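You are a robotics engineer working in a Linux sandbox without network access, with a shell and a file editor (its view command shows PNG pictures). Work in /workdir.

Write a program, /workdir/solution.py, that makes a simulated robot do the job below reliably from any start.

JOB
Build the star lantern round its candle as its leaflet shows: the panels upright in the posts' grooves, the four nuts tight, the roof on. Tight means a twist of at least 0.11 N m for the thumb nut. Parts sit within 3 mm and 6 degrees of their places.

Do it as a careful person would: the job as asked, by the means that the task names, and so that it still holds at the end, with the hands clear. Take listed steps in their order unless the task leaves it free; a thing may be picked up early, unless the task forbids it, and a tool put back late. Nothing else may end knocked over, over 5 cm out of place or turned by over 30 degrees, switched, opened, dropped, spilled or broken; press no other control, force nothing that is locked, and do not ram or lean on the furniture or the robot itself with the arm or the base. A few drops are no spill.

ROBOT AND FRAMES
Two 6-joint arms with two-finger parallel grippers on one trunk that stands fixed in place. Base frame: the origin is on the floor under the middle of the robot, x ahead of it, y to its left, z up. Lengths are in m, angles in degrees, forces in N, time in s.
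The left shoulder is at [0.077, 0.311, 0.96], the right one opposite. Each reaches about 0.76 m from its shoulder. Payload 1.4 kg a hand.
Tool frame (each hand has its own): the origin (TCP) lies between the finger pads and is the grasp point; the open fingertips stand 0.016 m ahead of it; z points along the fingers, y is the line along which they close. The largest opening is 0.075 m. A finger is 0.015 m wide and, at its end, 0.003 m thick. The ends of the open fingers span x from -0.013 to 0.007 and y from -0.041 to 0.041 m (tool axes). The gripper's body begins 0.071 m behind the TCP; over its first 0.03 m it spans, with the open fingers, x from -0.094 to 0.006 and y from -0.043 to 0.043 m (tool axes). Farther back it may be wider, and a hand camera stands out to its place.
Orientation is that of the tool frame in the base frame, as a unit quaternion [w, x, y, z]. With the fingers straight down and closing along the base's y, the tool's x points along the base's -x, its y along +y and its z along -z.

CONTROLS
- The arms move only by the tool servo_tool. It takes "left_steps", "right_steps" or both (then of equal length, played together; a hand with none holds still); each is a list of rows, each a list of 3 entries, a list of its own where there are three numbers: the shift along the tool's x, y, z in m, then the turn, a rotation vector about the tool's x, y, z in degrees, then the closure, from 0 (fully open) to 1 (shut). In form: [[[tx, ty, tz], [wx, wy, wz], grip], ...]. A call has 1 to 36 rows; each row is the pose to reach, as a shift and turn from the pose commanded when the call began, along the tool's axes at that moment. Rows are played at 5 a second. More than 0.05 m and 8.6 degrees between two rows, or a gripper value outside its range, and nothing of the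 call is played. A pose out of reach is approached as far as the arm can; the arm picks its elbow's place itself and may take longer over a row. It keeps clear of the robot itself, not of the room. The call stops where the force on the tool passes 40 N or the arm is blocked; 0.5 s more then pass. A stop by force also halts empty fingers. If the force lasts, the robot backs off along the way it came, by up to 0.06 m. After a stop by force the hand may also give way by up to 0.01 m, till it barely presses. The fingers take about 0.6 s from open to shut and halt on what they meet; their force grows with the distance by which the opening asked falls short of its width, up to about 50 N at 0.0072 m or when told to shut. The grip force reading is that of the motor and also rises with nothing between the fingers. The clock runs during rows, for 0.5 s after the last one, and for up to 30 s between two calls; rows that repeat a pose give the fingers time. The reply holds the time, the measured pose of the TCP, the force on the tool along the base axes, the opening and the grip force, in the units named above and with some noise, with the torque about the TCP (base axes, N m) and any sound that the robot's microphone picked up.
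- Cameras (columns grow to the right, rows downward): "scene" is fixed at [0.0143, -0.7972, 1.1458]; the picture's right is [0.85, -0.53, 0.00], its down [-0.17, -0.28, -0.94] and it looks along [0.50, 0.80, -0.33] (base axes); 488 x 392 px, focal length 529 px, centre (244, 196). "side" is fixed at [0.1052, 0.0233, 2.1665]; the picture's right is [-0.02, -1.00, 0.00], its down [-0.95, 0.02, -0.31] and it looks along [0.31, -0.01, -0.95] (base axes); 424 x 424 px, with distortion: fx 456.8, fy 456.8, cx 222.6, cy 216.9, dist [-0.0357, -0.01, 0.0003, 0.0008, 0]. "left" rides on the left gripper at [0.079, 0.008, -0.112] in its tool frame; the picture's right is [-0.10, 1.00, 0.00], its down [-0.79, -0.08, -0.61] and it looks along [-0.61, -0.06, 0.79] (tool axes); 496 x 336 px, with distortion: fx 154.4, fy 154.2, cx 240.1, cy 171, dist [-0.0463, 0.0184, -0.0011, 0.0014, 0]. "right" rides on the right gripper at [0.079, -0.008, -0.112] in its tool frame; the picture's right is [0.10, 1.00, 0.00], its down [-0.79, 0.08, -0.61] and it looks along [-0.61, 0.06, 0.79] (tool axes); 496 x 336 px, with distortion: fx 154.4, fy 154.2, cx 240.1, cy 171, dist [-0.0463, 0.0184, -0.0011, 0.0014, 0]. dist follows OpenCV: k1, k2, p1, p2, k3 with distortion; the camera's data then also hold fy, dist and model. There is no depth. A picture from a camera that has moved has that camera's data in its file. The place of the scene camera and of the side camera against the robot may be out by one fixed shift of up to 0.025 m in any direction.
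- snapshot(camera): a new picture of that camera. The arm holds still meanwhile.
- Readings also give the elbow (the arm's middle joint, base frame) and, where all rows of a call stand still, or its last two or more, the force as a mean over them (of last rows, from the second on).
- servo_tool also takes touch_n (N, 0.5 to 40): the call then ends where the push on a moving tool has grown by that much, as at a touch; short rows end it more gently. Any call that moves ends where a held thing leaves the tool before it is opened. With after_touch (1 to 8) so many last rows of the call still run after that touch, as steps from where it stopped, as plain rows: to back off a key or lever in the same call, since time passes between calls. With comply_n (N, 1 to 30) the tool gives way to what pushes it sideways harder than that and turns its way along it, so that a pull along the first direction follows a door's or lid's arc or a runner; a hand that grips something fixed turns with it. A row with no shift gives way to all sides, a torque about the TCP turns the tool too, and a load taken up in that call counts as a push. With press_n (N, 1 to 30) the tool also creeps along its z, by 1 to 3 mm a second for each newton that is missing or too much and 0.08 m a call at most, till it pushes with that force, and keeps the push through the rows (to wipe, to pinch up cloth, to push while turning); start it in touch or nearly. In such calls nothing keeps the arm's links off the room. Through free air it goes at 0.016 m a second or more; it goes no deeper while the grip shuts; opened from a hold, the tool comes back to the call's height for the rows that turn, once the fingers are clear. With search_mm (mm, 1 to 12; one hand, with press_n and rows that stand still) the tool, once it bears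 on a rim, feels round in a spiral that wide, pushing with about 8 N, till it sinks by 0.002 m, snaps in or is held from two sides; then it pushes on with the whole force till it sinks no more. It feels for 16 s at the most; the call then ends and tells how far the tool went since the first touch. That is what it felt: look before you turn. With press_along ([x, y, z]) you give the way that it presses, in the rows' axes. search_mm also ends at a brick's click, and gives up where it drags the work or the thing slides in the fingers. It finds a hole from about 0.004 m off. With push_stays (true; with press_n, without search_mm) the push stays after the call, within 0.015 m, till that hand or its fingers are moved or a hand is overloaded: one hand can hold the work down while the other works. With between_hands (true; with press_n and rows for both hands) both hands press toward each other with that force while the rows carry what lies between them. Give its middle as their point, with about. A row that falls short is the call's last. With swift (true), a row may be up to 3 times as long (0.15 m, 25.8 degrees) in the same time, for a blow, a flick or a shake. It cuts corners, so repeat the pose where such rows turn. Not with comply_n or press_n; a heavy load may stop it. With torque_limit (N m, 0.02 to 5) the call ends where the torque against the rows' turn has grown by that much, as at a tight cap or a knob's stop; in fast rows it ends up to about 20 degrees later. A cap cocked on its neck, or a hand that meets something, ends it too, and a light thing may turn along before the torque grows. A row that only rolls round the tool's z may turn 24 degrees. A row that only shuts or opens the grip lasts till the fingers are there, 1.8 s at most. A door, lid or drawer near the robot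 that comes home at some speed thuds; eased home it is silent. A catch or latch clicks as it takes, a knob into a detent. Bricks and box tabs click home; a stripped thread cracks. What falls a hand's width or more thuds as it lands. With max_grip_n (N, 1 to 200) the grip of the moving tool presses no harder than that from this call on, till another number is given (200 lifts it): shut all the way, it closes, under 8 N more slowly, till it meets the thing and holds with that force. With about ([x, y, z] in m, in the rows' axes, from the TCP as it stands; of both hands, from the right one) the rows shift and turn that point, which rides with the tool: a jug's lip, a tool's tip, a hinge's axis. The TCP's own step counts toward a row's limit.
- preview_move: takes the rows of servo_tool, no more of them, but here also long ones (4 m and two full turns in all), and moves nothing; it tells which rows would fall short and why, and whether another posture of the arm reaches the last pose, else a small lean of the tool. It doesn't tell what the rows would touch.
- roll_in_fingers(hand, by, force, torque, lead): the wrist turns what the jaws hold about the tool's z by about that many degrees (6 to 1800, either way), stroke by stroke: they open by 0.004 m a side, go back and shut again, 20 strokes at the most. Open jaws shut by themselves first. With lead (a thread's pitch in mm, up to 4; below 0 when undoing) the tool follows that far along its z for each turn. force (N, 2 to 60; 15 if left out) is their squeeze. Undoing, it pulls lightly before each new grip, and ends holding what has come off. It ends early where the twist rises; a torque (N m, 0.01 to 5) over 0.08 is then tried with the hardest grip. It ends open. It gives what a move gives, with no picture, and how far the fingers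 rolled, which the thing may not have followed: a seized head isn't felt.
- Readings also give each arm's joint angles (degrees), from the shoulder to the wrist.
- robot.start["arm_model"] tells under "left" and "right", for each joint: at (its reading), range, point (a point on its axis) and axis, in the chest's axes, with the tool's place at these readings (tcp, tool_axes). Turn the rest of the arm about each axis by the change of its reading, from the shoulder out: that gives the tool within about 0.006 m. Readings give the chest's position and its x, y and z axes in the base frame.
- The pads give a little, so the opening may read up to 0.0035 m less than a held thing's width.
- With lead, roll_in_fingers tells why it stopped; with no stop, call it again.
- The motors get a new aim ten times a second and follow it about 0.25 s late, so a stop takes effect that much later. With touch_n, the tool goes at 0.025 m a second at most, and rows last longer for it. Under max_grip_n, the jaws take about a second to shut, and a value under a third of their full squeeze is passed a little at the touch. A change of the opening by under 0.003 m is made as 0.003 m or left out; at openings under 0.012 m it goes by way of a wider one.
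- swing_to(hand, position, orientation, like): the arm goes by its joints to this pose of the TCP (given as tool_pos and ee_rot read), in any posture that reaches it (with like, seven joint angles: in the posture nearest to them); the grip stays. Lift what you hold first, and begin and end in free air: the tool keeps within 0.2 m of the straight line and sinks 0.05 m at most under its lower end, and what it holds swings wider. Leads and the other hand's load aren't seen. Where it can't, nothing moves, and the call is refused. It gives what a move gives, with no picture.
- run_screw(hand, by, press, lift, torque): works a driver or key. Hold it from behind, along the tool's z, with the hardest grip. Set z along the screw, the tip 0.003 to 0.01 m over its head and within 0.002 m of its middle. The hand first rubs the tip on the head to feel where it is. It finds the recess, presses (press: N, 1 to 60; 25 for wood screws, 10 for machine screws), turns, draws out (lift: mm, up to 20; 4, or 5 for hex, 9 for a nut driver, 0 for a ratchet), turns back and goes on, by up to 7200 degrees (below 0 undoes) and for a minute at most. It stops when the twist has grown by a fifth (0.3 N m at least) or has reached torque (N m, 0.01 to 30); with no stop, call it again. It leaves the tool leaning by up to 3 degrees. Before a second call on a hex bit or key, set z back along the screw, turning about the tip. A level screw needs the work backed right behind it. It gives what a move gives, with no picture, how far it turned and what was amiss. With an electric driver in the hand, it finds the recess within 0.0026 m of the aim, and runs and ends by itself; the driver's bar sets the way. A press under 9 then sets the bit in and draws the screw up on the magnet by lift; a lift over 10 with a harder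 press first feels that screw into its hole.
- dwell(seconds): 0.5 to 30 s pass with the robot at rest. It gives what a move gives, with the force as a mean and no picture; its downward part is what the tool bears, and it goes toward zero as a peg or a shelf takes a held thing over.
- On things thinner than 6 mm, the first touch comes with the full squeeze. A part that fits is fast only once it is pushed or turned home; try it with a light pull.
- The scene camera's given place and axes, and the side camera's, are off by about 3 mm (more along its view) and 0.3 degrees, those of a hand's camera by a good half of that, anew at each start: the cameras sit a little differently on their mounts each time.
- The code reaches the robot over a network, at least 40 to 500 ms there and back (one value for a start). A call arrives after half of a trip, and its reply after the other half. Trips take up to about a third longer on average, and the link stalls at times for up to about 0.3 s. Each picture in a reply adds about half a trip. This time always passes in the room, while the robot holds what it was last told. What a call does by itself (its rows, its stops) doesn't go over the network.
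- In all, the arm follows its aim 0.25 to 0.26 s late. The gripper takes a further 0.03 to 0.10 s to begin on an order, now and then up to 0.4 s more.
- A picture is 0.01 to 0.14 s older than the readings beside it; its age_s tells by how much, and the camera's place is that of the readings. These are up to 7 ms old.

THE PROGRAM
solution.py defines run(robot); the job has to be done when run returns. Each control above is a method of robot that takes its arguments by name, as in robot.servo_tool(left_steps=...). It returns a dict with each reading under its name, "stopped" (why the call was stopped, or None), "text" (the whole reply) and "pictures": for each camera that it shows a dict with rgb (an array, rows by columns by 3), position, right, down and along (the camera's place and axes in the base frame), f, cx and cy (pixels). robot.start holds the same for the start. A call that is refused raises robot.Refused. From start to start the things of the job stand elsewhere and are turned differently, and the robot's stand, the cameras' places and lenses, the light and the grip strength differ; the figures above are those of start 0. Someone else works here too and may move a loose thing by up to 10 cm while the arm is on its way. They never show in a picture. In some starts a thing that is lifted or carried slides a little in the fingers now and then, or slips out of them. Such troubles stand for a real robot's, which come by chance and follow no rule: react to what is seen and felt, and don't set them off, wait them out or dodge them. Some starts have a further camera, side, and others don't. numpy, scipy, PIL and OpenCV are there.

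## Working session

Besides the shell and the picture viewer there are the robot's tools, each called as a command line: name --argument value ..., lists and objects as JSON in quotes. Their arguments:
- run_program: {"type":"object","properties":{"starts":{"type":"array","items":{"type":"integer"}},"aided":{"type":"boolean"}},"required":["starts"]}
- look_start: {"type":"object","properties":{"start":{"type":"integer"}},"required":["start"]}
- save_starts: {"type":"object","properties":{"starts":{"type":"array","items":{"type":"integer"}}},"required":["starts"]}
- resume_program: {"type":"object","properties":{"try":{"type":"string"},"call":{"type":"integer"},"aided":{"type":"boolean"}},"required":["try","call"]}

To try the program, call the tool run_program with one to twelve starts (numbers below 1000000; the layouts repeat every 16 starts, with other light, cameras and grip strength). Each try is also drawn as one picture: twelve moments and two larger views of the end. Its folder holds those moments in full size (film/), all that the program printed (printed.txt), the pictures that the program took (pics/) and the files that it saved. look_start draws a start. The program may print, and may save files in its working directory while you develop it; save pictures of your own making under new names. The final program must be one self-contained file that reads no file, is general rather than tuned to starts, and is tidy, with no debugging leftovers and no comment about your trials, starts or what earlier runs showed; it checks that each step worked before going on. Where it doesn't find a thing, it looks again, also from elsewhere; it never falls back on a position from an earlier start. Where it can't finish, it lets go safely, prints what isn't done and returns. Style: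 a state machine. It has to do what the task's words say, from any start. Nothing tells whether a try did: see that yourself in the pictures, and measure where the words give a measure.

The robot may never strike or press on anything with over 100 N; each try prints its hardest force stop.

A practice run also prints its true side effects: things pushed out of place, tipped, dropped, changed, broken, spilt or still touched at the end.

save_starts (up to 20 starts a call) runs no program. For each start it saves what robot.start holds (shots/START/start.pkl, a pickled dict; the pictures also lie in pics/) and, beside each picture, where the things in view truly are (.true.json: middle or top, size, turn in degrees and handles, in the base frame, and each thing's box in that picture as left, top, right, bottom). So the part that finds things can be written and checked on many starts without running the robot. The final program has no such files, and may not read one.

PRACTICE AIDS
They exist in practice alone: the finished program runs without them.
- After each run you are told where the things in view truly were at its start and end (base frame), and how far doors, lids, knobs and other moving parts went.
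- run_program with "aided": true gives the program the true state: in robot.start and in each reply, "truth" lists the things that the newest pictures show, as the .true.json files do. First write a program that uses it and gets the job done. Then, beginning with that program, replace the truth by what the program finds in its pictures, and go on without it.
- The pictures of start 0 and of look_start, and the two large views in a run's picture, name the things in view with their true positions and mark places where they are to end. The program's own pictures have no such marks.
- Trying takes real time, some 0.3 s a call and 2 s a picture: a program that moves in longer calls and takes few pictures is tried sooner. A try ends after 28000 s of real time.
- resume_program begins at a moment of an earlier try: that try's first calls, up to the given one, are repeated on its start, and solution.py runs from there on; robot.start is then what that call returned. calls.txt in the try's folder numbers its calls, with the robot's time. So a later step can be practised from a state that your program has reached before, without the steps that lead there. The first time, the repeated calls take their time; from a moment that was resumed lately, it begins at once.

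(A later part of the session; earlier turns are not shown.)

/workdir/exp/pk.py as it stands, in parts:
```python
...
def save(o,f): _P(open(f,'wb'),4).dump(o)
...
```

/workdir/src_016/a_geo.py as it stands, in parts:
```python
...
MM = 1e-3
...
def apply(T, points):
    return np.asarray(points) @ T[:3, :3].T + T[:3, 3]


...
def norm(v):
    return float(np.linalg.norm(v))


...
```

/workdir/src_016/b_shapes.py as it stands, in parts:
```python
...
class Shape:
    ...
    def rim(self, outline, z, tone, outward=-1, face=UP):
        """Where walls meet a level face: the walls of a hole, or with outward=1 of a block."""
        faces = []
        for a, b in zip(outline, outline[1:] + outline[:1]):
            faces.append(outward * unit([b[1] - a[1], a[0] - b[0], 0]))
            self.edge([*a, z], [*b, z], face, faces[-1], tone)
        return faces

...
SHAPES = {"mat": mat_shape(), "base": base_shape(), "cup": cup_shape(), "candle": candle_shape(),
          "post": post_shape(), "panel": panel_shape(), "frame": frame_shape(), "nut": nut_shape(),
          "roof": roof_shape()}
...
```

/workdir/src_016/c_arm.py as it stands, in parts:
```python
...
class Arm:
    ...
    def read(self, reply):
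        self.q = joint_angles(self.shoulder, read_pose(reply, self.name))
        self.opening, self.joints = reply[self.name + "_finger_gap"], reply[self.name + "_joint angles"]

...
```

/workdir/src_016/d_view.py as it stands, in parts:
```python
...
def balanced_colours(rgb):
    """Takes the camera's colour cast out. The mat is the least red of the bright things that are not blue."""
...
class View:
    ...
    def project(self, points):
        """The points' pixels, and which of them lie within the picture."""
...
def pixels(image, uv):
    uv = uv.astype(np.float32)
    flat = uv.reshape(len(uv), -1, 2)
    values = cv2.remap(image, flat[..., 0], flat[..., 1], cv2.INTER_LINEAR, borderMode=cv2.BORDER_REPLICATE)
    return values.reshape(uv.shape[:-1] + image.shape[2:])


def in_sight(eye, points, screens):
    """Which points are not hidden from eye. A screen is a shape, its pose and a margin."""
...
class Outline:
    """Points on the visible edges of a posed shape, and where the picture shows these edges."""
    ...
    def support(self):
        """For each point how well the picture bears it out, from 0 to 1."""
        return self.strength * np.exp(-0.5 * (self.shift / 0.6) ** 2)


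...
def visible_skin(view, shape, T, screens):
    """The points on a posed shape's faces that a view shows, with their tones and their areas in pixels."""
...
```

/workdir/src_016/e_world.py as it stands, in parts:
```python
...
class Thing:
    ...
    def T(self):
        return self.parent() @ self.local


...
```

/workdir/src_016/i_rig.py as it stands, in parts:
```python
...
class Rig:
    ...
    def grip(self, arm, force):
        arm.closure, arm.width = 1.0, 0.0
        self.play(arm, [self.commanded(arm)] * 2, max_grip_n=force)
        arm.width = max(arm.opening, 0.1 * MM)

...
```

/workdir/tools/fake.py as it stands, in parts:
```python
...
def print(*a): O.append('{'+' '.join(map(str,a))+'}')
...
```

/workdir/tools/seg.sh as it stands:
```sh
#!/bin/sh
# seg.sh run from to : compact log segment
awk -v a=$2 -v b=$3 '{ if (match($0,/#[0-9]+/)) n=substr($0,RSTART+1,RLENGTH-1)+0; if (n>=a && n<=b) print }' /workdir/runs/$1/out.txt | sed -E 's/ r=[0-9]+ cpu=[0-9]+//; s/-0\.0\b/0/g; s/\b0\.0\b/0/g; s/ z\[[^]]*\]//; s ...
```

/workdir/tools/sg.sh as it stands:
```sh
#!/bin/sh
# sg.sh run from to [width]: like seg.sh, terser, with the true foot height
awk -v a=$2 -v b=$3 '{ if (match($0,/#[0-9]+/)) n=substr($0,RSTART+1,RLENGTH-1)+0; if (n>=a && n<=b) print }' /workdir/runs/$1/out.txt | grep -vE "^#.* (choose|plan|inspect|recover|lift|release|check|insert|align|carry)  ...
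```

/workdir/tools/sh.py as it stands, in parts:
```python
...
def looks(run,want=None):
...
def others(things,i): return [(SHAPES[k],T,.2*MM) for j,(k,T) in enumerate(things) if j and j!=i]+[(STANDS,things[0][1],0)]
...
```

```bash
cd /workdir; python tools/nuts.py 016_start48 016_start50 016_start51 016_start62 016_start63 | sed -E 's/(S:(5[789]|6[01])\/-?[0-9]+ )+/.. /g; s/(S:\? )+/.? /g' | cut -c1-330; grep -h -B1 -A1 "left the tool" runs/016_start{48,50,63}/out.txt | cut -c1-260
```

```text
== 016_start48

#649 Sl:61/179 .. S:56/-37 S:56/179!l14g0.0 |T2340:56/175b88 g16.2 3 3 6 12 14 21 18 15 16 23 21 20 20 22 24 
#803 Sl:? .? S:?!t15 |T2233:?b86 g16.2 17 17 19 17 25 18 24 19 23 22 20 24 30 
#1028 Sl:61/-8 .. S:56/148!t17 |T2154:56/-10b85 g16.9 10 14 13 10 11 9 5 2 S:56/-12 S:56/-14g17.3 S:56/-17g17.3 S:56/-20 |T3040:56/-21b84 g16.6 21 23 24 28 
#1190 Sl:61/-17 .. S:56/114 S:56/-39!t14 |T2338:56/-50b84 g16.9 23 23 23 25 23 20 19 18 21 17 15 13 12 8 8 S:56/-52g17.3 S:56/-53g17.1 S:56/-54g17.1 |T3002:56/-55b84 g16.8 25 28
== 016_start50

#640 Sl:61/-107g17.2 .. S:56/9 S:56/-114!l27g0.0 |T2504:56/-123b89 g16.0 20 27 
#777 Sl:61/-179 .. S:56/-52!t16 |T2185:56/176b86 g15.6 15 16 17 18 17 21 18 9 20 23 22 18 25 22 21 
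#919 Sr:61/-167g17.7 S:60/-34g17.3 S:60/99g17.2 .. S:56/-53 S:56/174!t3 |T2279:56/174b79 g16.0 12 16 19 16 19 25 20 24 22 21 25 23 25 26 
#1062 Sl:?g17.3 S:?g17.3 S:?g17.2 .? S:?!t26 |T2274:?b76 g16.0 16 21 25 25 26
== 016_start51

#599 Sl:? .? S:?!t17 |T2205:?b-2 g16.6 7 2 6 2 9 .? S:?!t4 |T2439:?b-2 g15.9 21 27 
#742 Sl:61/92 .. S:56/-131!t16 |T2187:56/92b-4 g15.9 4 10 22 18 15 17 11 15 7 12 12 14 11 18 14 S:56/72g17.5 S:56/71g17.3 S:56/64g17.3 S:56/62g17.3 |T3096:56/61b-6 g16.6 30 
#912 Sl:61/39 .. S:56/-174g17.3 S:56/37g17.5 S:56/28g17.5 S:56/23 |T2960:56/19b-6 g16.3 16 20 21 23 19 32 
#1059 Sl:61/-2 .. S:56/146g17.5 S:56/-14 S:56/-43g15.0 S:56/-51 |T2962:56/-64b-9 g16.6 27
== 016_start62

#714 Sl:61/-176 .. S:56/-34g17.2 S:56/164 S:56/155 S:56/143!t5 |T2739:56/142b88 g16.0 -1 14 14 12 9 19 26 
#863 Sl:? .? S:?!t16 |T2133:?b82 g15.8 5 12 11 18 14 15 21 18 14 21 18 21 21 20 28 
#1083 Sl:61/-148 .. S:56/-22!t19 |T2260:56/-173b83 g16.8 20 25 14 17 18 15 12 11 6 4 -6 S:56/-174!t17 |T2392:56/167b83 g15.8 24 28 
#1308 Sl:61/-102 .. S:56/32g17.2 S:56/-122g17.2 S:56/-130 S:56/-134g17.2 |T2881:56/-135b83 g16.8 26
== 016_start63

#572 Sl:61/-128 .. S:56/12 S:56/-151!t16 |T2413:56/-156b92 g16.4 18 17 20 17 20 19 22 20 15 17 23 20 19 19 16 
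#710 Sl:? .? S:?!t10 |T2336:?b78 g16.4 -5 -6 2 12 17 19 25 20 27 
#853 Sl:61/-168 .. S:56/-30 S:56/-165 S:56/-168!l28g0.0 |T2662:56/-168b78 g15.8 12 12 14 19 18 18 21 21 21 22 23 26 
#1021 Sl:61/-101 .. S:56/26g17.4 S:56/-133!t7 |T2240:56/-133b78 g17.0 8 14 14 8 6 2 S:56/-133g17.4 S:56/-138g17.4 S:56/-140g17.4 |T2904:56/-141b78 g16.7 15 23 16 18 17 13 17 15 11 4 5 4 S:56/-141!l24g0.0 |T3123:56/-141b78 g16.7 24 27
   look#727 l goal[-0.2 -0.0 -5.1 -0.0 -0.1 0.0] m[0.17 0.74 292.15] T:nut[368 76 864] yaw179.0 tilt0 z[0.856, 0.872] base[411.0 128.9] 90.8
     turn#730 stop=stopped in row 14 (left hand): the held thing left the tool; the commanded pose is now the measured one M[0.00 -0.05 -0.05] F[-2 1 -2] roll8.7 lag[0.0 0.0 0.0 0.0 0.0 0.0] gap0.0
#733 t=1753 r=3806 cpu=141 tighten nut left turned2340
--
   look#716 l goal[-0.1 0.1 -3.7 -0.1 -0.0 -0.0] m[0.16 0.66 295.33] T:nut[406 53 864] yaw-114.0 tilt0 z[0.856, 0.872] base[368.7 6.9] 89.3
     turn#719 stop=stopped in row 27 (left hand): the held thing left the tool; the commanded pose is now the measured one M[0.02 0.02 -0.03] F[-0 -1 1] roll108.3 lag[0.0 0.0 0.0 0.0 0.0 0.0] gap0.0
#722 t=1573 r=3647 cpu=146 tighten nut left turned2504
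--
   look#942 l goal[-0.2 -0.0 -4.9 0.0 -0.1 -0.0] m[0.25 0.73 292.69] T:nut[457 83 864] yaw-168.0 tilt0 z[0.856, 0.872] base[432.1 147.8] 76.8
     turn#946 stop=stopped in row 28 (left hand): the held thing left the tool; the commanded pose is now the measured one M[-0.05 0.05 -0.01] F[1 0 -0] roll105.8 lag[0.0 0.0 0.0 0.0 0.0 0.0] gap0.0
#949 t=2073 r=5054 cpu=152 tighten nut left turned2662
--
   look#1156 l goal[-0.2 -0.0 -4.6 0.0 -0.0 -0.0] m[0.29 0.67 281.36] T:nut[481 164 864] yaw-141.0 tilt0 z[0.856, 0.872] base[434.5 146.8] 77.8
     turn#1159 stop=stopped in row 24 (left hand): the held thing left the tool; the commanded pose is now the measured one M[-0.01 0.02 -0.03] F[-0 -0 -1] roll102.7 lag[0.0 0.0 0.0 0.0 0.0 0.0] gap0.0
#1162 t=2559 r=6478 cpu=175 tighten nut left turned3123
```

```bash
cd /workdir; cat runs/016_start62/printed.txt | head -20; tools/sg.sh 016_start48 903 1028 | grep -v "^M" | awk 'NR<=26 || NR>=42' | cut -c1-120
```

```text
L903 r m41,79 T460 -118 y-100 t0 z749
#903 t=2206 take nut right seat=0 at[466 -107 757] tilt0 yaw-5 tool 18/18 slant0 open29 stop0
L906 r grasp[2.5 -2.8 -45.2 0.1 -0.7 1.2] m44,75 T460 -118 y-100 t0 z749
L908 r grasp[-1.4 -1.3 -0.9 0 -0.5 0.1] m32,77 T460 -118 y-100 t0 z749
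L912 r g[19.3 -185.5 -96.8 0 -0.2 180.0] in[0.8 0 0.5 0 0.5 0] m30,74 T462 -117 y-98 t0 z764
L916 r g[-1.0 -1.1 14.8 -0.6 0 0.1] in[-0.4 0.1 -0.1 0 -0.2 0] m12,66 T446 69 y82 t0 z875
follow base [-0.2 -0.1 -0.1 -0.1 -0.1 -1.0] m[279.28 0.43 0.75 9816.02]
L918 r g[0.5 -1.3 7.6 -0.3 -0.1 -0.1] in[-0.6 0.1 -0.1 0 -1.2 0] m09,70 T446 68 y81 t1 z868
L920 r g[-0.2 -1.1 10.1 -0.3 -0.1 -0.3] in[-0.6 0.2 -0.1 0 -1.6 0] m08,67 T445 68 y81 t1 z87
L922 r g[-1.6 -0.9 6.9 -0.4 -0.1 0.2] in[-0.7 0.2 0 0 -2.0 0] m10,68 T444 68 y81 t2 z867
L924 r g[-1.3 -1.1 5.9 -0.9 -0.3 -0.1] in[-0.8 0.2 0 0 -2.5 0] m12,69 T444 68 y81 t1 z866
L926 r g[-0.7 -1.2 7.0 -0.6 -0.3 -0.1] in[-0.8 0.3 0 0 -3.1 0] m13,66 T444 68 y81 t2 z867
L928 r g[-0.1 0.8 7.0 -0.5 -0.1 0.1] in[-0.9 0.3 0 0 -3.6 0] m13,68 T445 70 y81 t3 z867
L930 r g[-0.1 3.1 4.3 0.1 -0.9 0.3] in[-1.0 0.4 0 0 -4.5 0] m19,72 T445 72 y81 t4 z865
L933 r g[0.6 2.1 4.4 0.3 -0.8 -0.1] in[-1.0 0.5 0 -0.1 -5.3 0] m21,72 T446 71 y81 t5 z865
L936 r g[0.5 0.9 4.5 0.3 -0.6 -0.1] in[-0.1 0 -0.1 0 -0.8 0] m22,74 T445 70 y81 t5 z864
L939 r g[-0.2 0.8 4.5 0.3 -0.6 -0.1] in[-0.2 0.1 -0.1 0 -1.5 0] m25,75 T445 69 y81 t6 z864
!insert: the nut does not go in
L941 r g[-1.7 -0.4 14.9 -1.8 -0.8 -0.3] in[-0.1 0.1 -0.1 -0.1 -3.4 0] m21,76 T443 68 y81 t6 z875
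#941 t=2314 redirect nut
L943 r g[-1.5 2.0 17.6 -2.1 -1.2 0.2] in[0 0 0.1 0 -2.2 0] m30,81 T444 70 y81 t8 z877
L945 r g[-0.6 -0.7 10.4 -0.2 -0.3 -0.1] in[0.1 0 -0.2 0 -2.4 0] m31,81 T445 67 y81 t10 z869
L947 r g[-0.7 -0.6 5.4 -0.5 -0.2 -0.1] in[0.2 0 -0.4 0 -2.7 0] m36,81 T444 67 y81 t10 z864
L949 r g[-0.5 -0.7 6.5 -0.7 -0.3 0] in[0.2 0.1 -0.6 -0.1 -3.0 0] m33,81 T445 67 y81 t10 z865
L951 r g[-0.2 0.9 5.4 0.7 -0.1 0.1] in[0.3 0.1 -0.7 -0.1 -3.2 0] m34,80 T445 69 y81 t11 z864
L954 r g[1.4 1.4 5.7 1.3 -0.4 -0.3] in[0.3 0.1 -0.8 -0.1 -3.2 0] m35,80 T446 69 y81 t12 z864
#983 t=2421 redirect nut
!redirect: there is no place for the nut
L985 r g[-1.9 0.3 28.4 1.2 0.1 -0.2] in[-0.4 0 0.8 0 0.2 0] m31,82 T443 68 y81 t13 z887
#985 t=2425 redirect nut
#986 t=2431 put nut
L987 r g[2.5 -0.1 17.2 -0.1 -0.7 -0.3] in[0 0 -0.1 0 -0.4 0] m16,80 T372 -5 y87 t12 z765
L993 lr g[-1.5 3.5 -0.2 0.7 0.7 0.1] m58,73 T369 -1 y88 t0 z749
L995 r m53,78 T440 -296 y120 t0 z749
L997 r m57,83 T440 -296 y120 t0 z749
#997 t=2451 take nut right seat=0 at[450 -286 757] tilt0 yaw-1 tool 18/18 slant0 open29 stop0
L1000 r grasp[-0.2 -3.0 -44.7 0 -0.7 0.8] m57,80 T440 -296 y120 t0 z749
L1002 r grasp[-1.3 -0.5 -0.6 -0.2 -0.4 0.2] m45,75 T440 -296 y120 t0 z749
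L1006 r g[4.8 -363.6 -98.6 0.1 -0.3 125.3] in[1.6 0.1 0.6 0 0.4 0] m37,74 T443 -296 y117 t0 z762
L1009 r g[0.5 -6.5 17.2 0.4 0.2 -0.4] in[1.6 0 0.6 0 0.9 0] m16,66 T446 61 y-8 t0 z877
L1011 r g[1.1 -3.1 10.2 0.6 0.5 -0.4] in[1.8 0.1 0.4 0 1.5 0] m16,68 T447 64 y-8 t1 z87
L1013 r g[0.3 -1.2 8.3 0.3 0.1 -0.1] in[1.8 0 0.4 0 1.8 0] m19,71 T446 67 y-8 t1 z868
L1015 r g[-0.5 -1.0 8.7 0.2 0.1 -0.1] in[1.8 0 0.3 0 2.0 0] m17,72 T445 67 y-8 t2 z869
L1017 r g[-0.4 -1.6 8.4 0.1 0.1 -0.1] in[1.8 0 0.3 0 2.1 0] m18,71 T445 66 y-8 t2 z868
L1019 r g[-0.3 -1.0 7.5 0.1 0.2 -0.2] in[1.9 0 0.2 0 2.3 0] m14,69 T445 67 y-8 t2 z867
L1021 r g[0.1 -0.8 10.5 0.3 -0.1 -0.4] in[1.9 0 0.2 0 2.4 0] m17,71 T446 67 y-8 t2 z87
L1023 r g[-0.4 -0.9 0.8 0.5 -0.3 0.3] in[1.8 0 0.1 0 2.5 0] m17,69 T445 67 y-8 t0 z861
L1028 lr g[-0.3 -0.4 -0.4 0.2 0.7 0.3] m43,73 T445 67 y-8 t0 z861
#1028 t=2525 mount nut
```

```bash
cd /workdir; tools/sg.sh 016_start62 960 1062 | grep -v "^M" | cut -c1-120 | awk 'NR%1==0' | head -44;  tools/sg.sh 016_start62 1205 1292 | grep -v "^M" | cut -c1-120 | grep -vE "^L.*T[0-9]+ [0-9-]+ y.* z749" | head -40
```

```text
L962 r m57,85 T458 -296 y-81 t0 z749
L964 r m34,83 T458 -296 y-81 t0 z749
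#964 t=1987 take nut right seat=2 at[446 -312 758] tilt0 yaw0 tool 24/24 slant0 open29 stop0
L967 r grasp[1.2 -1.4 -43.1 -0.2 0.8 -0.5] m55,77 T458 -296 y-81 t0 z749
L969 r grasp[0.7 0.6 0.4 -0.2 0.1 -0.4] m51,75 T458 -296 y-81 t0 z749
L973 r g[70.2 -475.4 -99.3 -0.5 -0.1 -53.8] in[-0.2 0.1 0 0 -0.4 0] m47,75 T457 -296 y-79 t1 z761
L978 rl g[-2.8 -1.3 16.1 2.1 -1.6 0.5] in[-0.7 0.1 0.2 0 -3.3 0] m32,71 T368 173 y-25 t1 z877
!align: out of reach
L980 r g[-5.5 -2.0 18.4 2.5 -1.8 0.9] in[-0.6 0.1 0.1 0 -3.9 0] m33,73 T366 172 y-25 t1 z879
#981 t=2031 redirect nut
#982 t=2039 put nut
L983 r g[-0.8 0.8 19.0 -0.1 0 0.5] in[0 0 0 0 -0.1 0] m44,75 T457 -295 y-78 t4 z767
L989 lr g[0 0.6 0.1 -0.3 1.1 0.6] m62,79 T458 -296 y-77 t0 z749
L991 r m55,81 T458 -296 y-77 t0 z749
L993 r m52,80 T458 -296 y-77 t0 z749
#993 t=2053 take nut right seat=2 at[446 -311 758] tilt0 yaw-0 tool 24/24 slant0 open29 stop0
L996 r grasp[-0.2 2.5 -42.0 0.3 0.3 0.6] m56,77 T458 -296 y-77 t0 z749
L998 r grasp[0.6 -0.3 0.4 0.3 0.1 -0.2] m50,74 T458 -296 y-77 t0 z749
L1002 r g[68.0 -474.7 -98.0 -0.7 -0.2 -52.0] in[-0.9 0.1 -0.3 0 -0.3 0] m44,69 T456 -296 y-77 t1 z763
!carry: stopped in row 5 (right hand): the held thing left the tool; the commanded pose is now the measured one
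#1008 t=2081 search nut
L1010 r
L1012 r
L1015 r
L1017 r m55,81 T472 -334 y144 t0 z749
L1019 r m57,82 T472 -334 y144 t0 z749
#1019 t=2103 take nut right seat=2 at[459 -350 758] tilt0 yaw2 tool 24/24 slant0 open29 stop0
L1022 r grasp[-2.1 1.1 -46.2 -0.3 -0.6 -0.5] m58,78 T472 -334 y144 t0 z749
L1024 r grasp[-1.1 0 0 0.1 -0.1 0.3] m54,77 T472 -334 y144 t0 z749
L1028 r g[81.1 -513.1 -97.3 -0.2 -0.2 -61.0] in[-0.3 0.1 -0.3 0 -0.3 0] m46,76 T471 -334 y149 t1 z763
L1033 rl g[1.0 -0.4 13.8 0.4 -0.2 -0.2] in[-0.5 0.1 -0.4 -0.1 -1.0 0] m34,69 T372 174 y-150 t1 z874
L1036 rl g[-0.7 0 4.5 0.1 0 0.1] in[-0.5 0 -0.4 -0.1 -1.5 0] m28,71 T371 174 y-150 t2 z865
!align: out of reach
L1037 r g[-0.6 -0.1 3.8 0.2 -0.2 0.2] in[-0.5 0 -0.1 -0.1 -1.7 0] m31,72 T371 174 y-150 t2 z865
#1039 t=2150 redirect nut
#1040 t=2158 put nut
L1041 r g[3.1 1.6 17.5 -0.1 -0.1 0.3] in[0 0.1 -0.1 0 0 0] m46,77 T475 -332 y149 t2 z766
L1047 lr g[2.5 -0.7 0.5 -0.1 0.6 -0.1] m59,79 T475 -335 y149 t0 z749
L1049 r m55,82 T475 -335 y149 t0 z749
L1051 r m59,81 T475 -335 y149 t0 z749
#1051 t=2172 take nut right seat=2 at[462 -350 758] tilt0 yaw-2 tool 24/24 slant0 open29 stop0
L1054 r grasp[1.3 1.8 -45.6 0.3 -0.2 -0.1] m54,76 T475 -335 y149 t0 z749
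L1056 r grasp[0.3 -0.2 -0.7 0 0 -0.1] m53,76 T475 -335 y149 t0 z749
L1060 r g[84.2 -514.2 -97.5 0 -0.3 -55.2] in[-0.8 0.1 0.6 0 -0.4 0] m46,77 T474 -335 y157 t4 z763
L1205 r grasp[3.2 -1.4 -49.0 0.3 -0.3 -0.4] m56,80 T464 -280 y4 t90 z746
L1207 r grasp[-0.3 -2.3 -2.4 0.2 -0.2 0] m47,69 T464 -280 y4 t90 z746
L1209 r grasp[-0.2 -0.6 -0.9 0 0 0.1] m48,71 T464 -280 y4 t90 z746
L1213 r g[0.1 -455.3 -88.0 -88.5 26.3 31.5] in[0.5 0 1.5 0 1.0 0] m38,66 T467 -279 y5 t90 z761
L1217 r g[2.5 -3.1 15.1 -0.7 0.2 -0.2] in[0.7 0 1.7 0 1.0 0] m10,05 T454 164 y-102 t0 z876
follow base [0 0 0 0 0 0] m[-368.71 0.08 0.32 22211.28]
!align: the base is not where it was
L1221 l m00,00 T337 -276 y-141 t50 z[1.033, 1.061]
L1223 l m00,00 T337 -276 y-141 t50 z[1.033, 1.061]
L1225 l m00,00 T337 -276 y-141 t50 z[1.033, 1.062]
L1226 r g[-136.7 -440.1 182.4 -24.7 43.0 -45.8] in[2.0 0.1 2.1 0 -0.5 0] m28,68 T337 -276 y-141 t50 z[1.033, 1.062]
#1227 t=2612 redirect nut
#1228 t=2618 put nut
L1229 r g[0.3 -0.8 20.1 1.4 -0.2 -0.5] in[0.1 0 -0.1 0 -0.9 0] m36,69 T465 -280 y9 t91 z765
L1235 lr g[0.1 0.1 0.5 0.8 -0.2 -0.4] m56,81 T465 -280 y6 t90 z746
L1237 r m55,85 T465 -280 y6 t90 z746
L1239 r m51,84 T465 -280 y6 t90 z746
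#1239 t=2637 take nut right seat=1 at[453 -295 758] tilt90 yaw-174 tool 18/72 slant0 open29 stop0
L1243 r grasp[2.8 -1.7 -48.4 0.1 -0.3 0.3] m58,80 T465 -280 y6 t90 z746
L1245 r grasp[-0.2 -2.2 -1.2 -0.1 -0.2 -0.3] m41,68 T465 -280 y6 t90 z746
L1247 r grasp[0 -2.0 -1.0 -0.2 -0.1 0] m45,68 T465 -280 y6 t90 z746
L1249 r grasp[0.1 -0.5 -0.2 -0.4 0 0.1] m44,68 T465 -280 y6 t90 z746
L1253 r g[-1.1 -455.0 -87.4 -90.2 26.6 32.2] in[-0.3 0 -0.2 0 2.6 0] m34,61 T466 -280 y6 t90 z762
L1256 r g[4.0 -2.1 17.2 -0.5 -0.2 -0.4] in[-0.3 0 -0.2 0 2.6 0] m00,00 T455 164 y-103 t2 z876
follow base [0 0 0 0 0 0] m[-662.85 0.05 0.23 27283.45]
!align: the base is not where it was
L1260 l m00,00 T336 -276 y-143 t48 z[1.035, 1.063]
L1262 l m00,00 T336 -276 y-143 t48 z[1.035, 1.063]
L1264 l m00,00 T336 -276 y-143 t48 z[1.035, 1.063]
L1265 r g[-136.4 -439.7 182.8 -25.1 44.0 -45.5] in[2.4 0.1 2.1 0 1.0 0] m31,71 T336 -276 y-143 t48 z[1.035, 1.063]
#1266 t=2714 redirect nut
L1268 r g[3.4 -2.8 18.0 1.9 -1.4 -0.2] in[0.5 0 0 0 -2.6 0] m27,40 T455 163 y-103 t1 z878
follow base [0 0 0 0 0 0] m[-483.07 0.12 0.32 31256.67]
!align: the base is not where it was
L1272 l m00,00 T335 -276 y-143 t47 z[1.032, 1.06]
L1274 l m00,00 T335 -276 y-143 t47 z[1.032, 1.06]
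L1276 l m00,00 T335 -276 y-143 t47 z[1.032, 1.06]
L1277 r g[-138.6 -440.2 180.5 -22.3 39.1 -46.1] in[2.8 0 0.2 0 -5.8 0] m34,72 T335 -276 y-143 t47 z[1.032, 1.06]
#1278 t=2754 redirect nut
L1282 rl g[3.3 -2.9 15.1 0.6 -0.3 -0.7] in[-1.0 0 0.8 0 -1.5 0] m37,63 T454 164 y-103 t4 z875
```

```bash
cd /workdir; export OMP_NUM_THREADS=1 OPENBLAS_NUM_THREADS=1; tools/sg.sh 016_start62 1425 1552 | grep -v "^M" | cut -c1-120 | awk 'NR<=14 || NR>=30' | head -36; python tools/sh.py 016_start62 3 0 0.8 1217 1256r 1268 1440 1441 1450
```

```text
L1426 r g[-65.0 -489.6 -84.6 -0.4 0.7 -81.4] in[1.8 -0.1 -0.4 0 0.3 -0.1] m75,93 T361 -362 y94 t0 z763
L1431 rl g[1.4 -1.0 30.9 0 -0.1 0.1] in[1.5 -0.1 0.5 0 0.1 -0.1] m69,96 T408 129 y175 t0 z88
L1434 rl g[0.5 -0.2 10.0 -0.1 0.2 0.2] in[1.5 -0.1 0.6 0 0.1 -0.1] m35,95 T407 130 y179 t3 z857
L1437 rl g[2.3 2.2 7.3 0.4 -0.5 0.3] in[1.5 -0.1 0.1 0 0.5 -0.2] m32,94 T408 131 y180 t2 z854
L1441 rl g[2.1 2.2 7.5 0.5 -0.5 0.1] in[1.7 -0.1 -0.2 0 1.0 -0.3] m33,94 T408 131 y179 t2 z854
L1445 rl g[3.3 2.4 7.8 0.6 -0.4 -0.1] in[2.0 -0.2 -0.3 0 1.5 -0.3] m34,94 T409 132 y179 t2 z854
L1449 rl g[2.5 2.4 7.5 0.2 -0.2 0] in[2.7 -0.2 -0.7 0 2.5 -0.4] m35,94 T409 132 y180 t2 z854
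!insert: the roof does not go in
L1451 r g[3.3 1.7 30.0 -0.4 -0.1 0.2] in[4.0 -0.4 -1.7 0.3 3.1 -0.5] m35,94 T411 133 y180 t2 z876
#1452 t=3164 redirect roof
L1456 rl g[1.9 0.5 24.0 0.3 -0.6 0.1] in[-1.1 -0.2 1.4 0.2 -1.2 -0.1] m37,94 T408 130 y180 t2 z871
L1459 rl g[0.9 -1.0 11.2 -0.3 0.2 0] in[-1.0 -0.2 1.3 0.2 -1.0 -0.2] m39,95 T407 129 y180 t1 z859
L1462 rl g[0.6 0.2 10.3 -0.1 0 -0.1] in[-1.0 -0.3 1.3 0.2 -0.9 -0.3] m39,95 T407 130 y179 t2 z858
L1465 rl g[2.0 1.2 7.1 -1.3 0.6 0.3] in[0.5 -0.3 0 0.2 1.7 -0.4] m33,94 T409 132 y-179 t0 z856
#1508 t=3277 redirect roof
#1509 t=3285 put roof
L1510 r g[1.3 2.6 18.8 0.1 0.1 0.6] in[0 0 0 0 -0.1 0] m29,90 T362 -359 y105 t4 z766
L1516 lr g[0.2 1.5 0.2 -0.4 0.1 11.0] m60,92 T362 -361 y105 t0 z749
L1518 r m73,93 T362 -361 y105 t0 z749
L1520 r m59,89 T362 -361 y105 t0 z749
#1520 t=3301 take roof right seat=0 at[347 -373 773] tilt0 yaw15 tool 30/30 slant0 open28 stop0
L1523 r grasp[-1.7 1.3 -44.0 -0.2 0.4 0.3] m61,93 T362 -361 y105 t0 z749
L1525 r grasp[-2.2 -0.2 -0.8 0 -0.1 0.1] m64,93 T362 -361 y105 t0 z749
L1527 r grasp[-0.4 -0.2 0.1 0.1 0.3 0.2] m64,93 T362 -361 y105 t0 z749
L1531 r g[-65.8 -488.7 -83.8 -0.2 0.7 -69.8] in[0.4 -0.2 0.1 0.1 0.1 -0.1] m72,94 T361 -361 y105 t0 z764
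L1535 rl g[1.3 -1.3 28.2 0 0.1 -0.1] in[0.2 -0.2 1.0 0.1 0 -0.2] m66,90 T408 128 y175 t0 z877
L1538 rl g[1.9 -0.5 11.7 -0.3 0.3 -0.1] in[0.3 -0.2 0.8 0.2 0.2 -0.2] m54,96 T408 129 y175 t0 z86
L1541 rl g[1.0 -1.1 8.3 -0.3 0.2 0.1] in[0.3 -0.2 0.8 0.2 0.2 -0.2] m50,96 T408 129 y175 t0 z857
L1544 rl g[-0.3 -0.5 7.9 -0.2 0.3 0] in[0.3 -0.2 0.7 0.2 0.3 -0.3] m50,96 T406 129 y175 t0 z856
L1547 rl g[0.6 -0.1 0.9 -0.3 0.1 0.1] in[0.4 -0.2 0.2 0.2 0.6 -0.3] m37,90 T407 130 y175 t0 z849
L1552 lr g[0 -0.5 1.0 0 -0.2 0.3] m39,92 T407 129 y175 t0 z849
#1552 t=3361 finish roof
the lantern is built
end 1554 NoneTraceback (most recent call last):
  File "/workdir/tools/sh.py", line 23, in <module>
    _,v,things,cur,state=L[n];im=cv2.resize(v.rgb,None,fx=sc,fy=sc,interpolation=cv2.INTER_CUBIC if sc>1 else cv2.INTER_AREA)
                         ~^^^
KeyError: 1450
```

View /workdir/o.png

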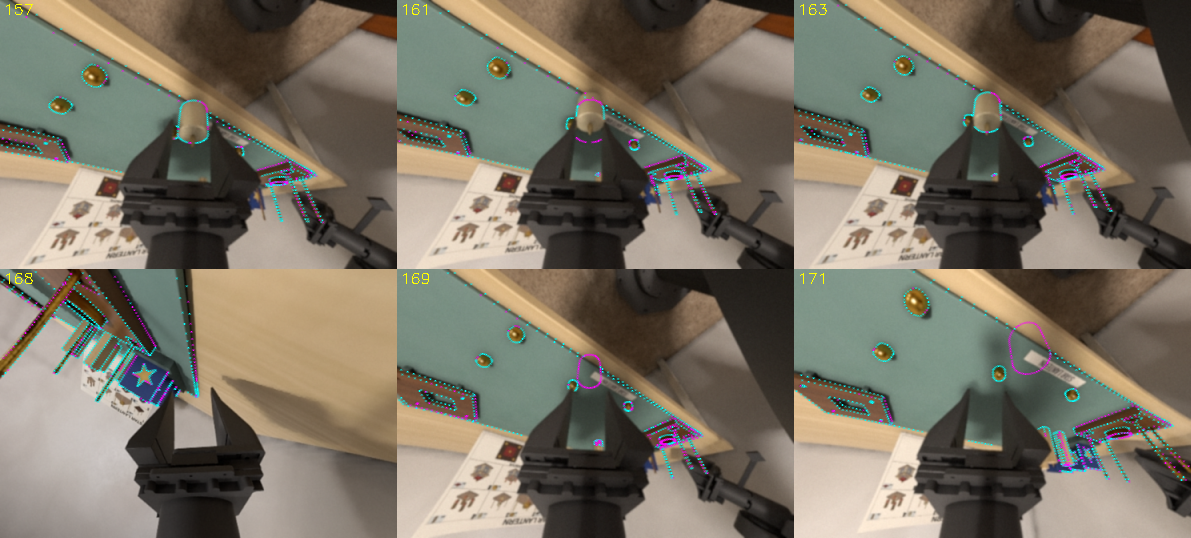

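```bash
cd /workdir; export OMP_NUM_THREADS=1 OPENBLAS_NUM_THREADS=1; python tools/sh.py 016_start62 3 0 0.8 1217 1256r 1268; cat > /tmp/an/wb.py <<'E'
import sys
sys.argv=['x']
exec(open('/workdir/tools/sh.py').read().split("if __name__")[0])
# true mat colour per picture from the model's mat pose vs. the blind estimate
for s in (62,58,57):
    R={'left':[],'right':[]}
    for k,(n,v,things,cur,state) in enumerate(looks(f'016_start{s}',set(range(0,1600,3)))):
        if not things: continue
        logs=np.log(cv2.GaussianBlur(v.rgb.astype(np.float32),(0,0),.6)+6);col=np.dstack([logs[...,0]-logs[...,1],logs[...,2]-logs[...,1],logs[...,1]])
        est=(col-balanced_colours(v.rgb))[0,0]
        P=apply(things[0][1],np.array([(x,y,0) for x in range(-170,171,10) for y in range(-370,371,10)])*MM)
        uv,g=v.project(P);g&=in_sight(v.eye,P,v.screens+others(things,0))
        if g.sum()<30: continue
        c=pixels(col,uv[g]);R[v.name].append(np.r_[np.median(c[:,:2],0),np.percentile(c[:,2],70),est,col[...,2].mean(),np.mean(col[...,0]),np.mean(col[...,1])])
    for h,a in R.items():
        a=np.array(a);print(s,h,len(a),'true',np.percentile(a[:,:3],[2,50,98],axis=0).T.round(2).tolist(),'\n    est-true',np.percentile(a[:,3:6]-a[:,:3],[1,50,99],axis=0).T.round(2).tolist(),'corr',[np.corrcoef(a[:,i],a[:,j])[0,1].round(2) for i,j in((0,7),(1,8),(2,6))])
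E
python /tmp/an/wb.py
```

```text
62 left 98 true [[-0.19, -0.18, -0.17], [-0.08, -0.08, -0.07], [4.82, 4.93, 5.07]] 
    est-true [[-0.02, -0.0, 0.0], [-0.01, 0.0, 0.01], [-0.78, -0.06, -0.01]] corr [np.float64(-0.2), np.float64(-0.12), np.float64(-0.11)]
62 right 84 true [[-0.18, -0.18, -0.17], [-0.08, -0.07, -0.07], [4.75, 4.92, 5.05]] 
    est-true [[-0.01, -0.0, 0.0], [-0.0, 0.0, 0.01], [-0.32, -0.01, 0.03]] corr [np.float64(-0.49), np.float64(-0.19), np.float64(0.47)]
58 left 44 true [[-0.16, -0.15, -0.14], [-0.1, -0.1, -0.09], [4.65, 4.76, 4.89]] 
    est-true [[-0.02, -0.0, 0.0], [-0.0, 0.0, 0.01], [-0.49, -0.06, 0.02]] corr [np.float64(0.15), np.float64(0.17), np.float64(0.14)]
58 right 33 true [[-0.2, -0.19, -0.18], [-0.07, -0.07, -0.07], [4.39, 4.8, 4.93]] 
    est-true [[-0.01, -0.0, 0.01], [-0.0, 0.0, 0.01], [-0.46, -0.03, 0.04]] corr [np.float64(0.49), np.float64(-0.08), np.float64(0.17)]
57 left 91 true [[-0.21, -0.2, -0.18], [-0.07, -0.07, -0.06], [4.75, 4.85, 4.98]] 
    est-true [[-0.01, -0.0, 0.01], [-0.01, 0.0, 0.01], [-0.8, -0.03, 0.01]] corr [np.float64(-0.27), np.float64(-0.19), np.float64(0.22)]
57 right 43 true [[-0.19, -0.18, -0.17], [-0.06, -0.05, -0.05], [4.76, 4.9, 5.03]] 
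    est-true [[-0.01, -0.0, 0.0], [-0.01, 0.0, 0.01], [-0.55, 0.01, 0.05]] corr [np.float64(0.41), np.float64(0.64), np.float64(0.42)]
```

View /workdir/o.png

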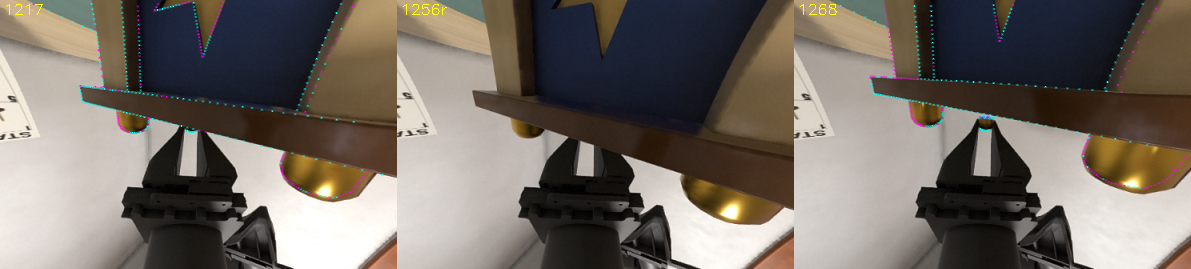

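```bash
cd /workdir; export OMP_NUM_THREADS=1 OPENBLAS_NUM_THREADS=1; for a in "50 101 106" "51 43 47" "51 138 142" "59 43 47" "59 127 135" "57 995 999"; do set -- $a; echo "-- $a"; tools/sg.sh 016_start$1 $2 $3 | grep -v "^M" | head -5; done; echo; tools/sg.sh 016_start59 255 290 | grep -v "^M"| head -20; python tools/calls.py 016_start59 270 275 | cut -c1-330; tools/sg.sh 016_start48 1322 1340; tools/sg.sh 016_start48 555 585 | grep -v "^M"
```

```text
-- 50 101 106
L101 lr g[-0.5 0.6 -0.6 0.2 -0.4 0.2] m27,40 T363 11 y-52 t0 z763
follow cup [0 0 0 0 0 0] m[13.33 0.27 0.40 499.44]
L103 l m00,01 T:candle?
L105 l m00,02 T:candle?
follow candle [0 0 0 0 0 0] m[-198.22 0.00 0.01 3794.17]
-- 51 43 47
L43 l m50,93 T299 91 y-144 t24 z736
#43 t=117 take cup left seat=None at[285 89 754] tilt22 yaw114 tool 22/6 slant0 open52 stop0
L46 l grasp[-0.1 -2.5 -42.9 0 1.0 -1.4] m16,49 T299 91 y-144 t24 z736
follow cup [0 0 0 0 0 0] m[-2.09 0.16 0.49 919.75]
!take: the cup is not where it was
-- 51 138 142
L138 l m44,80 T393 315 y117 t0 z749
#138 t=336 take candle left seat=0 at[380 313 775] tilt0 yaw5 tool 6/6 slant0 open46 stop0
L141 l grasp[0.5 0.6 -47.5 -0.1 -0.3 -0.4] m01,00 T:candle?
follow candle [0 0 0 0 0 0] m[-51.48 0.01 0.00 834.12]
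!take: the candle is not where it was
-- 59 43 47
L43 r m31,64 T307 -1 y33 t0 z749
#43 t=124 take cup left seat=None at[307 -9 760] tilt0 yaw-3 tool 0/0 slant0 open52 stop0
L47 l grasp[-1.9 1.3 -47.2 0.1 -0.2 0.2] m17,44 T307 -1 y33 t0 z749
follow cup [0 0 0 0 0 0] m[-3.88 0.17 0.44 968.15]
!take: the cup is not where it was
-- 59 127 135
L129 lr g[-0.5 -0.3 -0.8 0.2 0.1 0.1] in[-0.9 -0.2 -0.2 0 1.3 0] m05,11 T266 -1 y-105 t0 z763
L134 lr g[-0.4 0.1 -1.2 0.6 -0.1 0.5] m14,45 T266 -1 y-105 t0 z763
follow cup [0 0 0 0 0 0] m[-0.66 0.14 0.45 608.65]
!release: the cup is not where it was
#134 t=354 search cup
-- 57 995 999
L995 r m55,80 T386 -326 y-59 t0 z749
#995 t=2650 take nut left seat=2 at[374 -338 758] tilt0 yaw-2 tool 60/60 slant0 open29 stop0
L999 l grasp[-3.9 0.9 -46.3 0 -0.2 -0.3] m00,03 T:nut?
follow nut [0 0 0 0 0 0] m[-13.87 0.00 0.03 166.93]
!take: the nut is not where it was

L255 lr g[0.5 0.1 -0.4 0 0 0] m42,78 T310 40 y179 t0 z763
L257 l m49,77 T440 300 y-180 t0 z749
L259 l m33,73 T440 300 y-180 t0 z749
#259 t=637 take post left seat=0 at[447 289 794] tilt0 yaw-180 tool 6/6 slant0 open32 stop0
L263 l grasp[1.1 -1.5 -49.2 0.6 0.1 -0.3] m45,76 v[8.0 5.0 -5.0 -2.0] T440 300 y-180 t0 z749
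L265 l grasp[0.9 0.1 -0.6 0.1 0 -0.1] m45,76 v[10.0 10.0 -6.0 -3.0] T440 300 y-180 t0 z749
L269 l g[224.6 337.5 0.5 0 0.5 -179.2] in[-1.2 0 0.8 -0.1 -0.3 0] m44,73 T440 300 y180 t0 z764
!carry: the left arm fell short
!recover: the left arm fell short
!recover: the left arm fell short
!recover: the left arm fell short
!recover: the left arm fell short
L277 l g[-5.4 10.8 187.8 -4.9 -2.4 -0.1] in[-1.4 -0.2 2.0 0 0.4 0] m31,74 T217 -27 y-1 t6 z951
#278 t=687 redirect post
#281 t=699 put post
L282 l g[1.9 -2.2 20.2 -0.2 -0.2 -0.6] in[0 0 0.1 -0.1 0 0] m40,73 T442 296 y180 t0 z771
L288 lr g[0 -1.2 12.0 -0.8 0.1 -1.1] m09,32 T:post?
L290 l m40,76 T440 360 y-90 t0 z749
270 t=673.1 servo l n36 p[256.5, 17.7, 1011.2] gap19.6 g22.5 F[4.6, -5.8, 2.5]
271 t=676.5 servo l n17 p[222.4, -11.9, 1015.5] gap19.6 g22.3 F[2.5, -2.3, 3.0] left hand out of reach, approached as far as the arm can:row 13 (row 13: the arm would meet the other arm; short by 0.005 m and 1.0 degrees)
272 t=677.5 servo l n4 p[222.6, -11.5, 1015.1] gap19.6 g22.4 F[-0.4, 2.8, -1.2] left hand out of reach, approached as far as the arm can:row 1 (row 1: the arm would meet the other arm; short by 0.003 m and 0.0 degrees)
273 t=678.5 servo l n4 p[222.6, -11.5, 1015.2] gap19.6 g22.5 F[-1.1, 1.8, -2.1] left hand out of reach, approached as far as the arm can:row 1 (row 1: the arm would meet the other arm; short by 0.005 m and 0.0 degrees)
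274 t=679.5 servo l n4 p[222.6, -11.5, 1015.2] gap19.6 g22.5 F[-1.7, 2.0, -1.4] left hand out of reach, approached as far as the arm can:row 1 (row 1: the arm would meet the other arm; short by 0.005 m and 0.0 degrees)
275 t=680.5 servo l n4 p[222.6, -11.5, 1015.2] gap19.6 g22.4 F[-1.3, 2.6, -1.9] left hand out of reach, approached as far as the arm can:row 1 (row 1: the arm would meet the other arm; short by 0.004 m and 0.0 degrees)
L1326 r m09,78 T430 -430 y-163 t12 z738
L1328 r m12,81 T430 -430 y-163 t12 z738
follow roof [0 -6.7 -0.1 -0.5 0.3 -6.8] m[288.93 0.48 0.92 6129.55]
#1328 t=3367 take roof right seat=0 at[441 -420 768] tilt14 yaw18 tool 16/30 slant0 open28 stop0
L1331 r grasp[-0.5 -0.4 -43.5 -0.4 0.6 0] m53,92 T430 -430 y-163 t12 z738
L1333 r grasp[1.3 0.1 1.4 -0.1 0.5 0.2] m40,89 T430 -430 y-163 t12 z738
M1335 [] [29.1 -535.9 -89.7] aim[-2.9 1.2 -6.9] F[0 -0 -2]
M1336 [0] [32.0 -536.8 -90.6] aim[-0.4 0.6 -3.8] F[2 -2 -0]
L1337 r g[30.7 -537.0 -90.8 4.7 16.9 -153.6] in[-2.8 -0.3 -2.2 0.3 -2.1 0] m60,91 T430 -429 y-163 t12 z749
#1337 t=3389 redirect roof
!redirect: there is no place for the roof
L1339 r g[27.9 -535.8 -80.4 4.4 17.6 -154.0] in[0.2 -0.1 -0.3 0.2 0 0] m66,90 T428 -428 y-164 t13 z758
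#1340 t=3398 redirect roof
!redirect: there is no place for the roof
L555 r grasp[0.2 -2.4 -46.4 0 -0.1 0] m62,93 T605 -320 y-90 t0 z758
L557 r grasp[0.5 -0.4 -1.5 0 0 0.1] m46,89 T605 -320 y-90 t0 z758
L561 r g[195.3 -435.8 -79.0 -0.3 0.7 -89.8] in[-0.6 0.2 1.5 0 0.1 0] m62,91 T603 -319 y-90 t1 z768
L566 rl g[-0.3 1.2 30.3 0.1 0.1 -0.1] in[-0.6 0.2 1.3 -0.1 0.1 0] m46,80 T412 119 y0 t0 z879
L569 rl g[-2.7 0.7 18.4 -0.4 0.2 0.1] in[-0.7 0.2 1.4 -0.1 0.1 0] m48,77 T409 118 y0 t0 z866
L572 rl g[-1.1 0.1 19.8 -0.2 0.2 0.1] in[-0.7 0.2 1.4 0 0.1 0] m45,77 T411 118 y0 t0 z868
L575 rl g[-0.7 1.0 23.4 0.1 -0.1 0.1] in[-0.7 0.2 1.4 -0.1 0.1 0] m49,77 T411 118 y0 t0 z872
L578 rl g[-1.1 2.6 23.7 0.1 -0.1 -0.1] in[-0.7 0.2 1.5 -0.1 0.1 0] m48,80 T411 120 y0 t0 z872
L581 rl g[-0.9 0.3 20.7 -0.1 0 -0.1] in[-0.7 0.2 1.5 -0.1 0.1 0] m48,77 T411 118 y0 t0 z869
L584 rl g[-0.9 2.6 24.6 0.2 -0.1 0.3] in[-0.7 0.2 1.5 -0.1 0.1 0] m47,79 T411 120 y0 t0 z873
!align: the frame does not come to rest over its seat
```

```bash
cd /workdir; export OMP_NUM_THREADS=1 OPENBLAS_NUM_THREADS=1
sed -n 1,30p src/b_shapes.py | grep -n "TEAL" ; grep -n "TEAL\b.*=\|^import\|^from" src/a_geo.py src/b_shapes.py | head -12
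cat > /tmp/an/samp.py <<'E'
import sys
runs=sys.argv[1:];sys.argv=['x']
exec(open('/workdir/tools/sh.py').read().split("if __name__")[0])
rng=np.random.default_rng(0)
KS=list(SHAPES)
for s in runs:
    out=[];ref={'left':[],'right':[]}
    for k,(n,v,things,cur,state) in enumerate(looks(f'016_start{s}',set(range(0,260))|set(range(260,1600,4)))):
        logs=np.log(cv2.GaussianBlur(v.rgb.astype(np.float32),(0,0),.6)+6);col=np.dstack([logs[...,0]-logs[...,1],logs[...,2]-logs[...,1],logs[...,1]])
        if not things: continue
        est=(col-balanced_colours(v.rgb))[0,0];ref[v.name].append(est);m=np.median(ref[v.name],0)
        for i,(kind,T) in enumerate(things):
            sh=SHAPES[kind];scr=v.screens+others(things,i)
            if i:
                o=Outline(v,sh,T,scr,1.5)
                if len(o)<15 or not o.rim.any(): continue
                if o.support()[o.rim].mean()<(.1 if kind in('cup','nut') else .2): continue
                P,tones,area=visible_skin(v,sh,T,scr)
                if area.sum()<150: continue
                uv=v.project(P)[0];d=np.linalg.norm(uv[:,None]-o.uv[o.rim][None],axis=2).min(1);ok=d>2
            else:
                P=apply(T,np.c_[rng.uniform(-.17,.17,300),rng.uniform(-.37,.37,300),np.zeros(300)]);uv,ok=v.project(P);ok&=in_sight(v.eye,P,[(a,b,3*MM) for a,b,c in scr]);tones=np.zeros(300,int);area=np.ones(300)
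            if ok.sum()<5: continue
            j=rng.choice(np.nonzero(ok)[0],40,p=area[ok]/area[ok].sum())
            out.append(np.c_[np.full(40,int(s)),np.full(40,n),np.full(40,KS.index(kind)),tones[j],np.full(40,i==cur),pixels(col,uv[j])-m])
    np.save(f'/tmp/an/samp{s}.npy',np.vstack(out).astype(np.float32))
E
(timeout 560 python /tmp/an/samp.py 48 50 51 52 58 & timeout 560 python /tmp/an/samp.py 53 57 59 62 63; wait); ls -la /tmp/an/*.npy
```

```text
5:TEAL, BROWN, BRASS, WOOD, BLUE, WAX, RED, TABLE, GREY = range(9)
src/a_geo.py:9:import collections
src/a_geo.py:10:import contextlib
src/a_geo.py:11:import functools
src/a_geo.py:12:import itertools
src/a_geo.py:14:import cv2
src/a_geo.py:15:import numpy as np
src/a_geo.py:16:from scipy.spatial import ConvexHull
src/a_geo.py:17:from scipy.spatial.transform import Rotation
src/b_shapes.py:5:TEAL, BROWN, BRASS, WOOD, BLUE, WAX, RED, TABLE, GREY = range(9)
-rw-r--r-- 1 agent agent 1703808 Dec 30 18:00 /tmp/an/samp48.npy
-rw-r--r-- 1 agent agent 1287808 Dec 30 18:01 /tmp/an/samp50.npy
-rw-r--r-- 1 agent agent 1670528 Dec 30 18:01 /tmp/an/samp51.npy
-rw-r--r-- 1 agent agent 1248128 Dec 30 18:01 /tmp/an/samp52.npy
-rw-r--r-- 1 agent agent 1552768 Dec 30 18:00 /tmp/an/samp53.npy
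-rw-r--r-- 1 agent agent 1766528 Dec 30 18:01 /tmp/an/samp57.npy
-rw-r--r-- 1 agent agent  795008 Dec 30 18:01 /tmp/an/samp58.npy
-rw-r--r-- 1 agent agent 1378688 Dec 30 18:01 /tmp/an/samp59.npy
-rw-r--r-- 1 agent agent 2141568 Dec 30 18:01 /tmp/an/samp62.npy
-rw-r--r-- 1 agent agent 1858688 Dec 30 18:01 /tmp/an/samp63.npy
```

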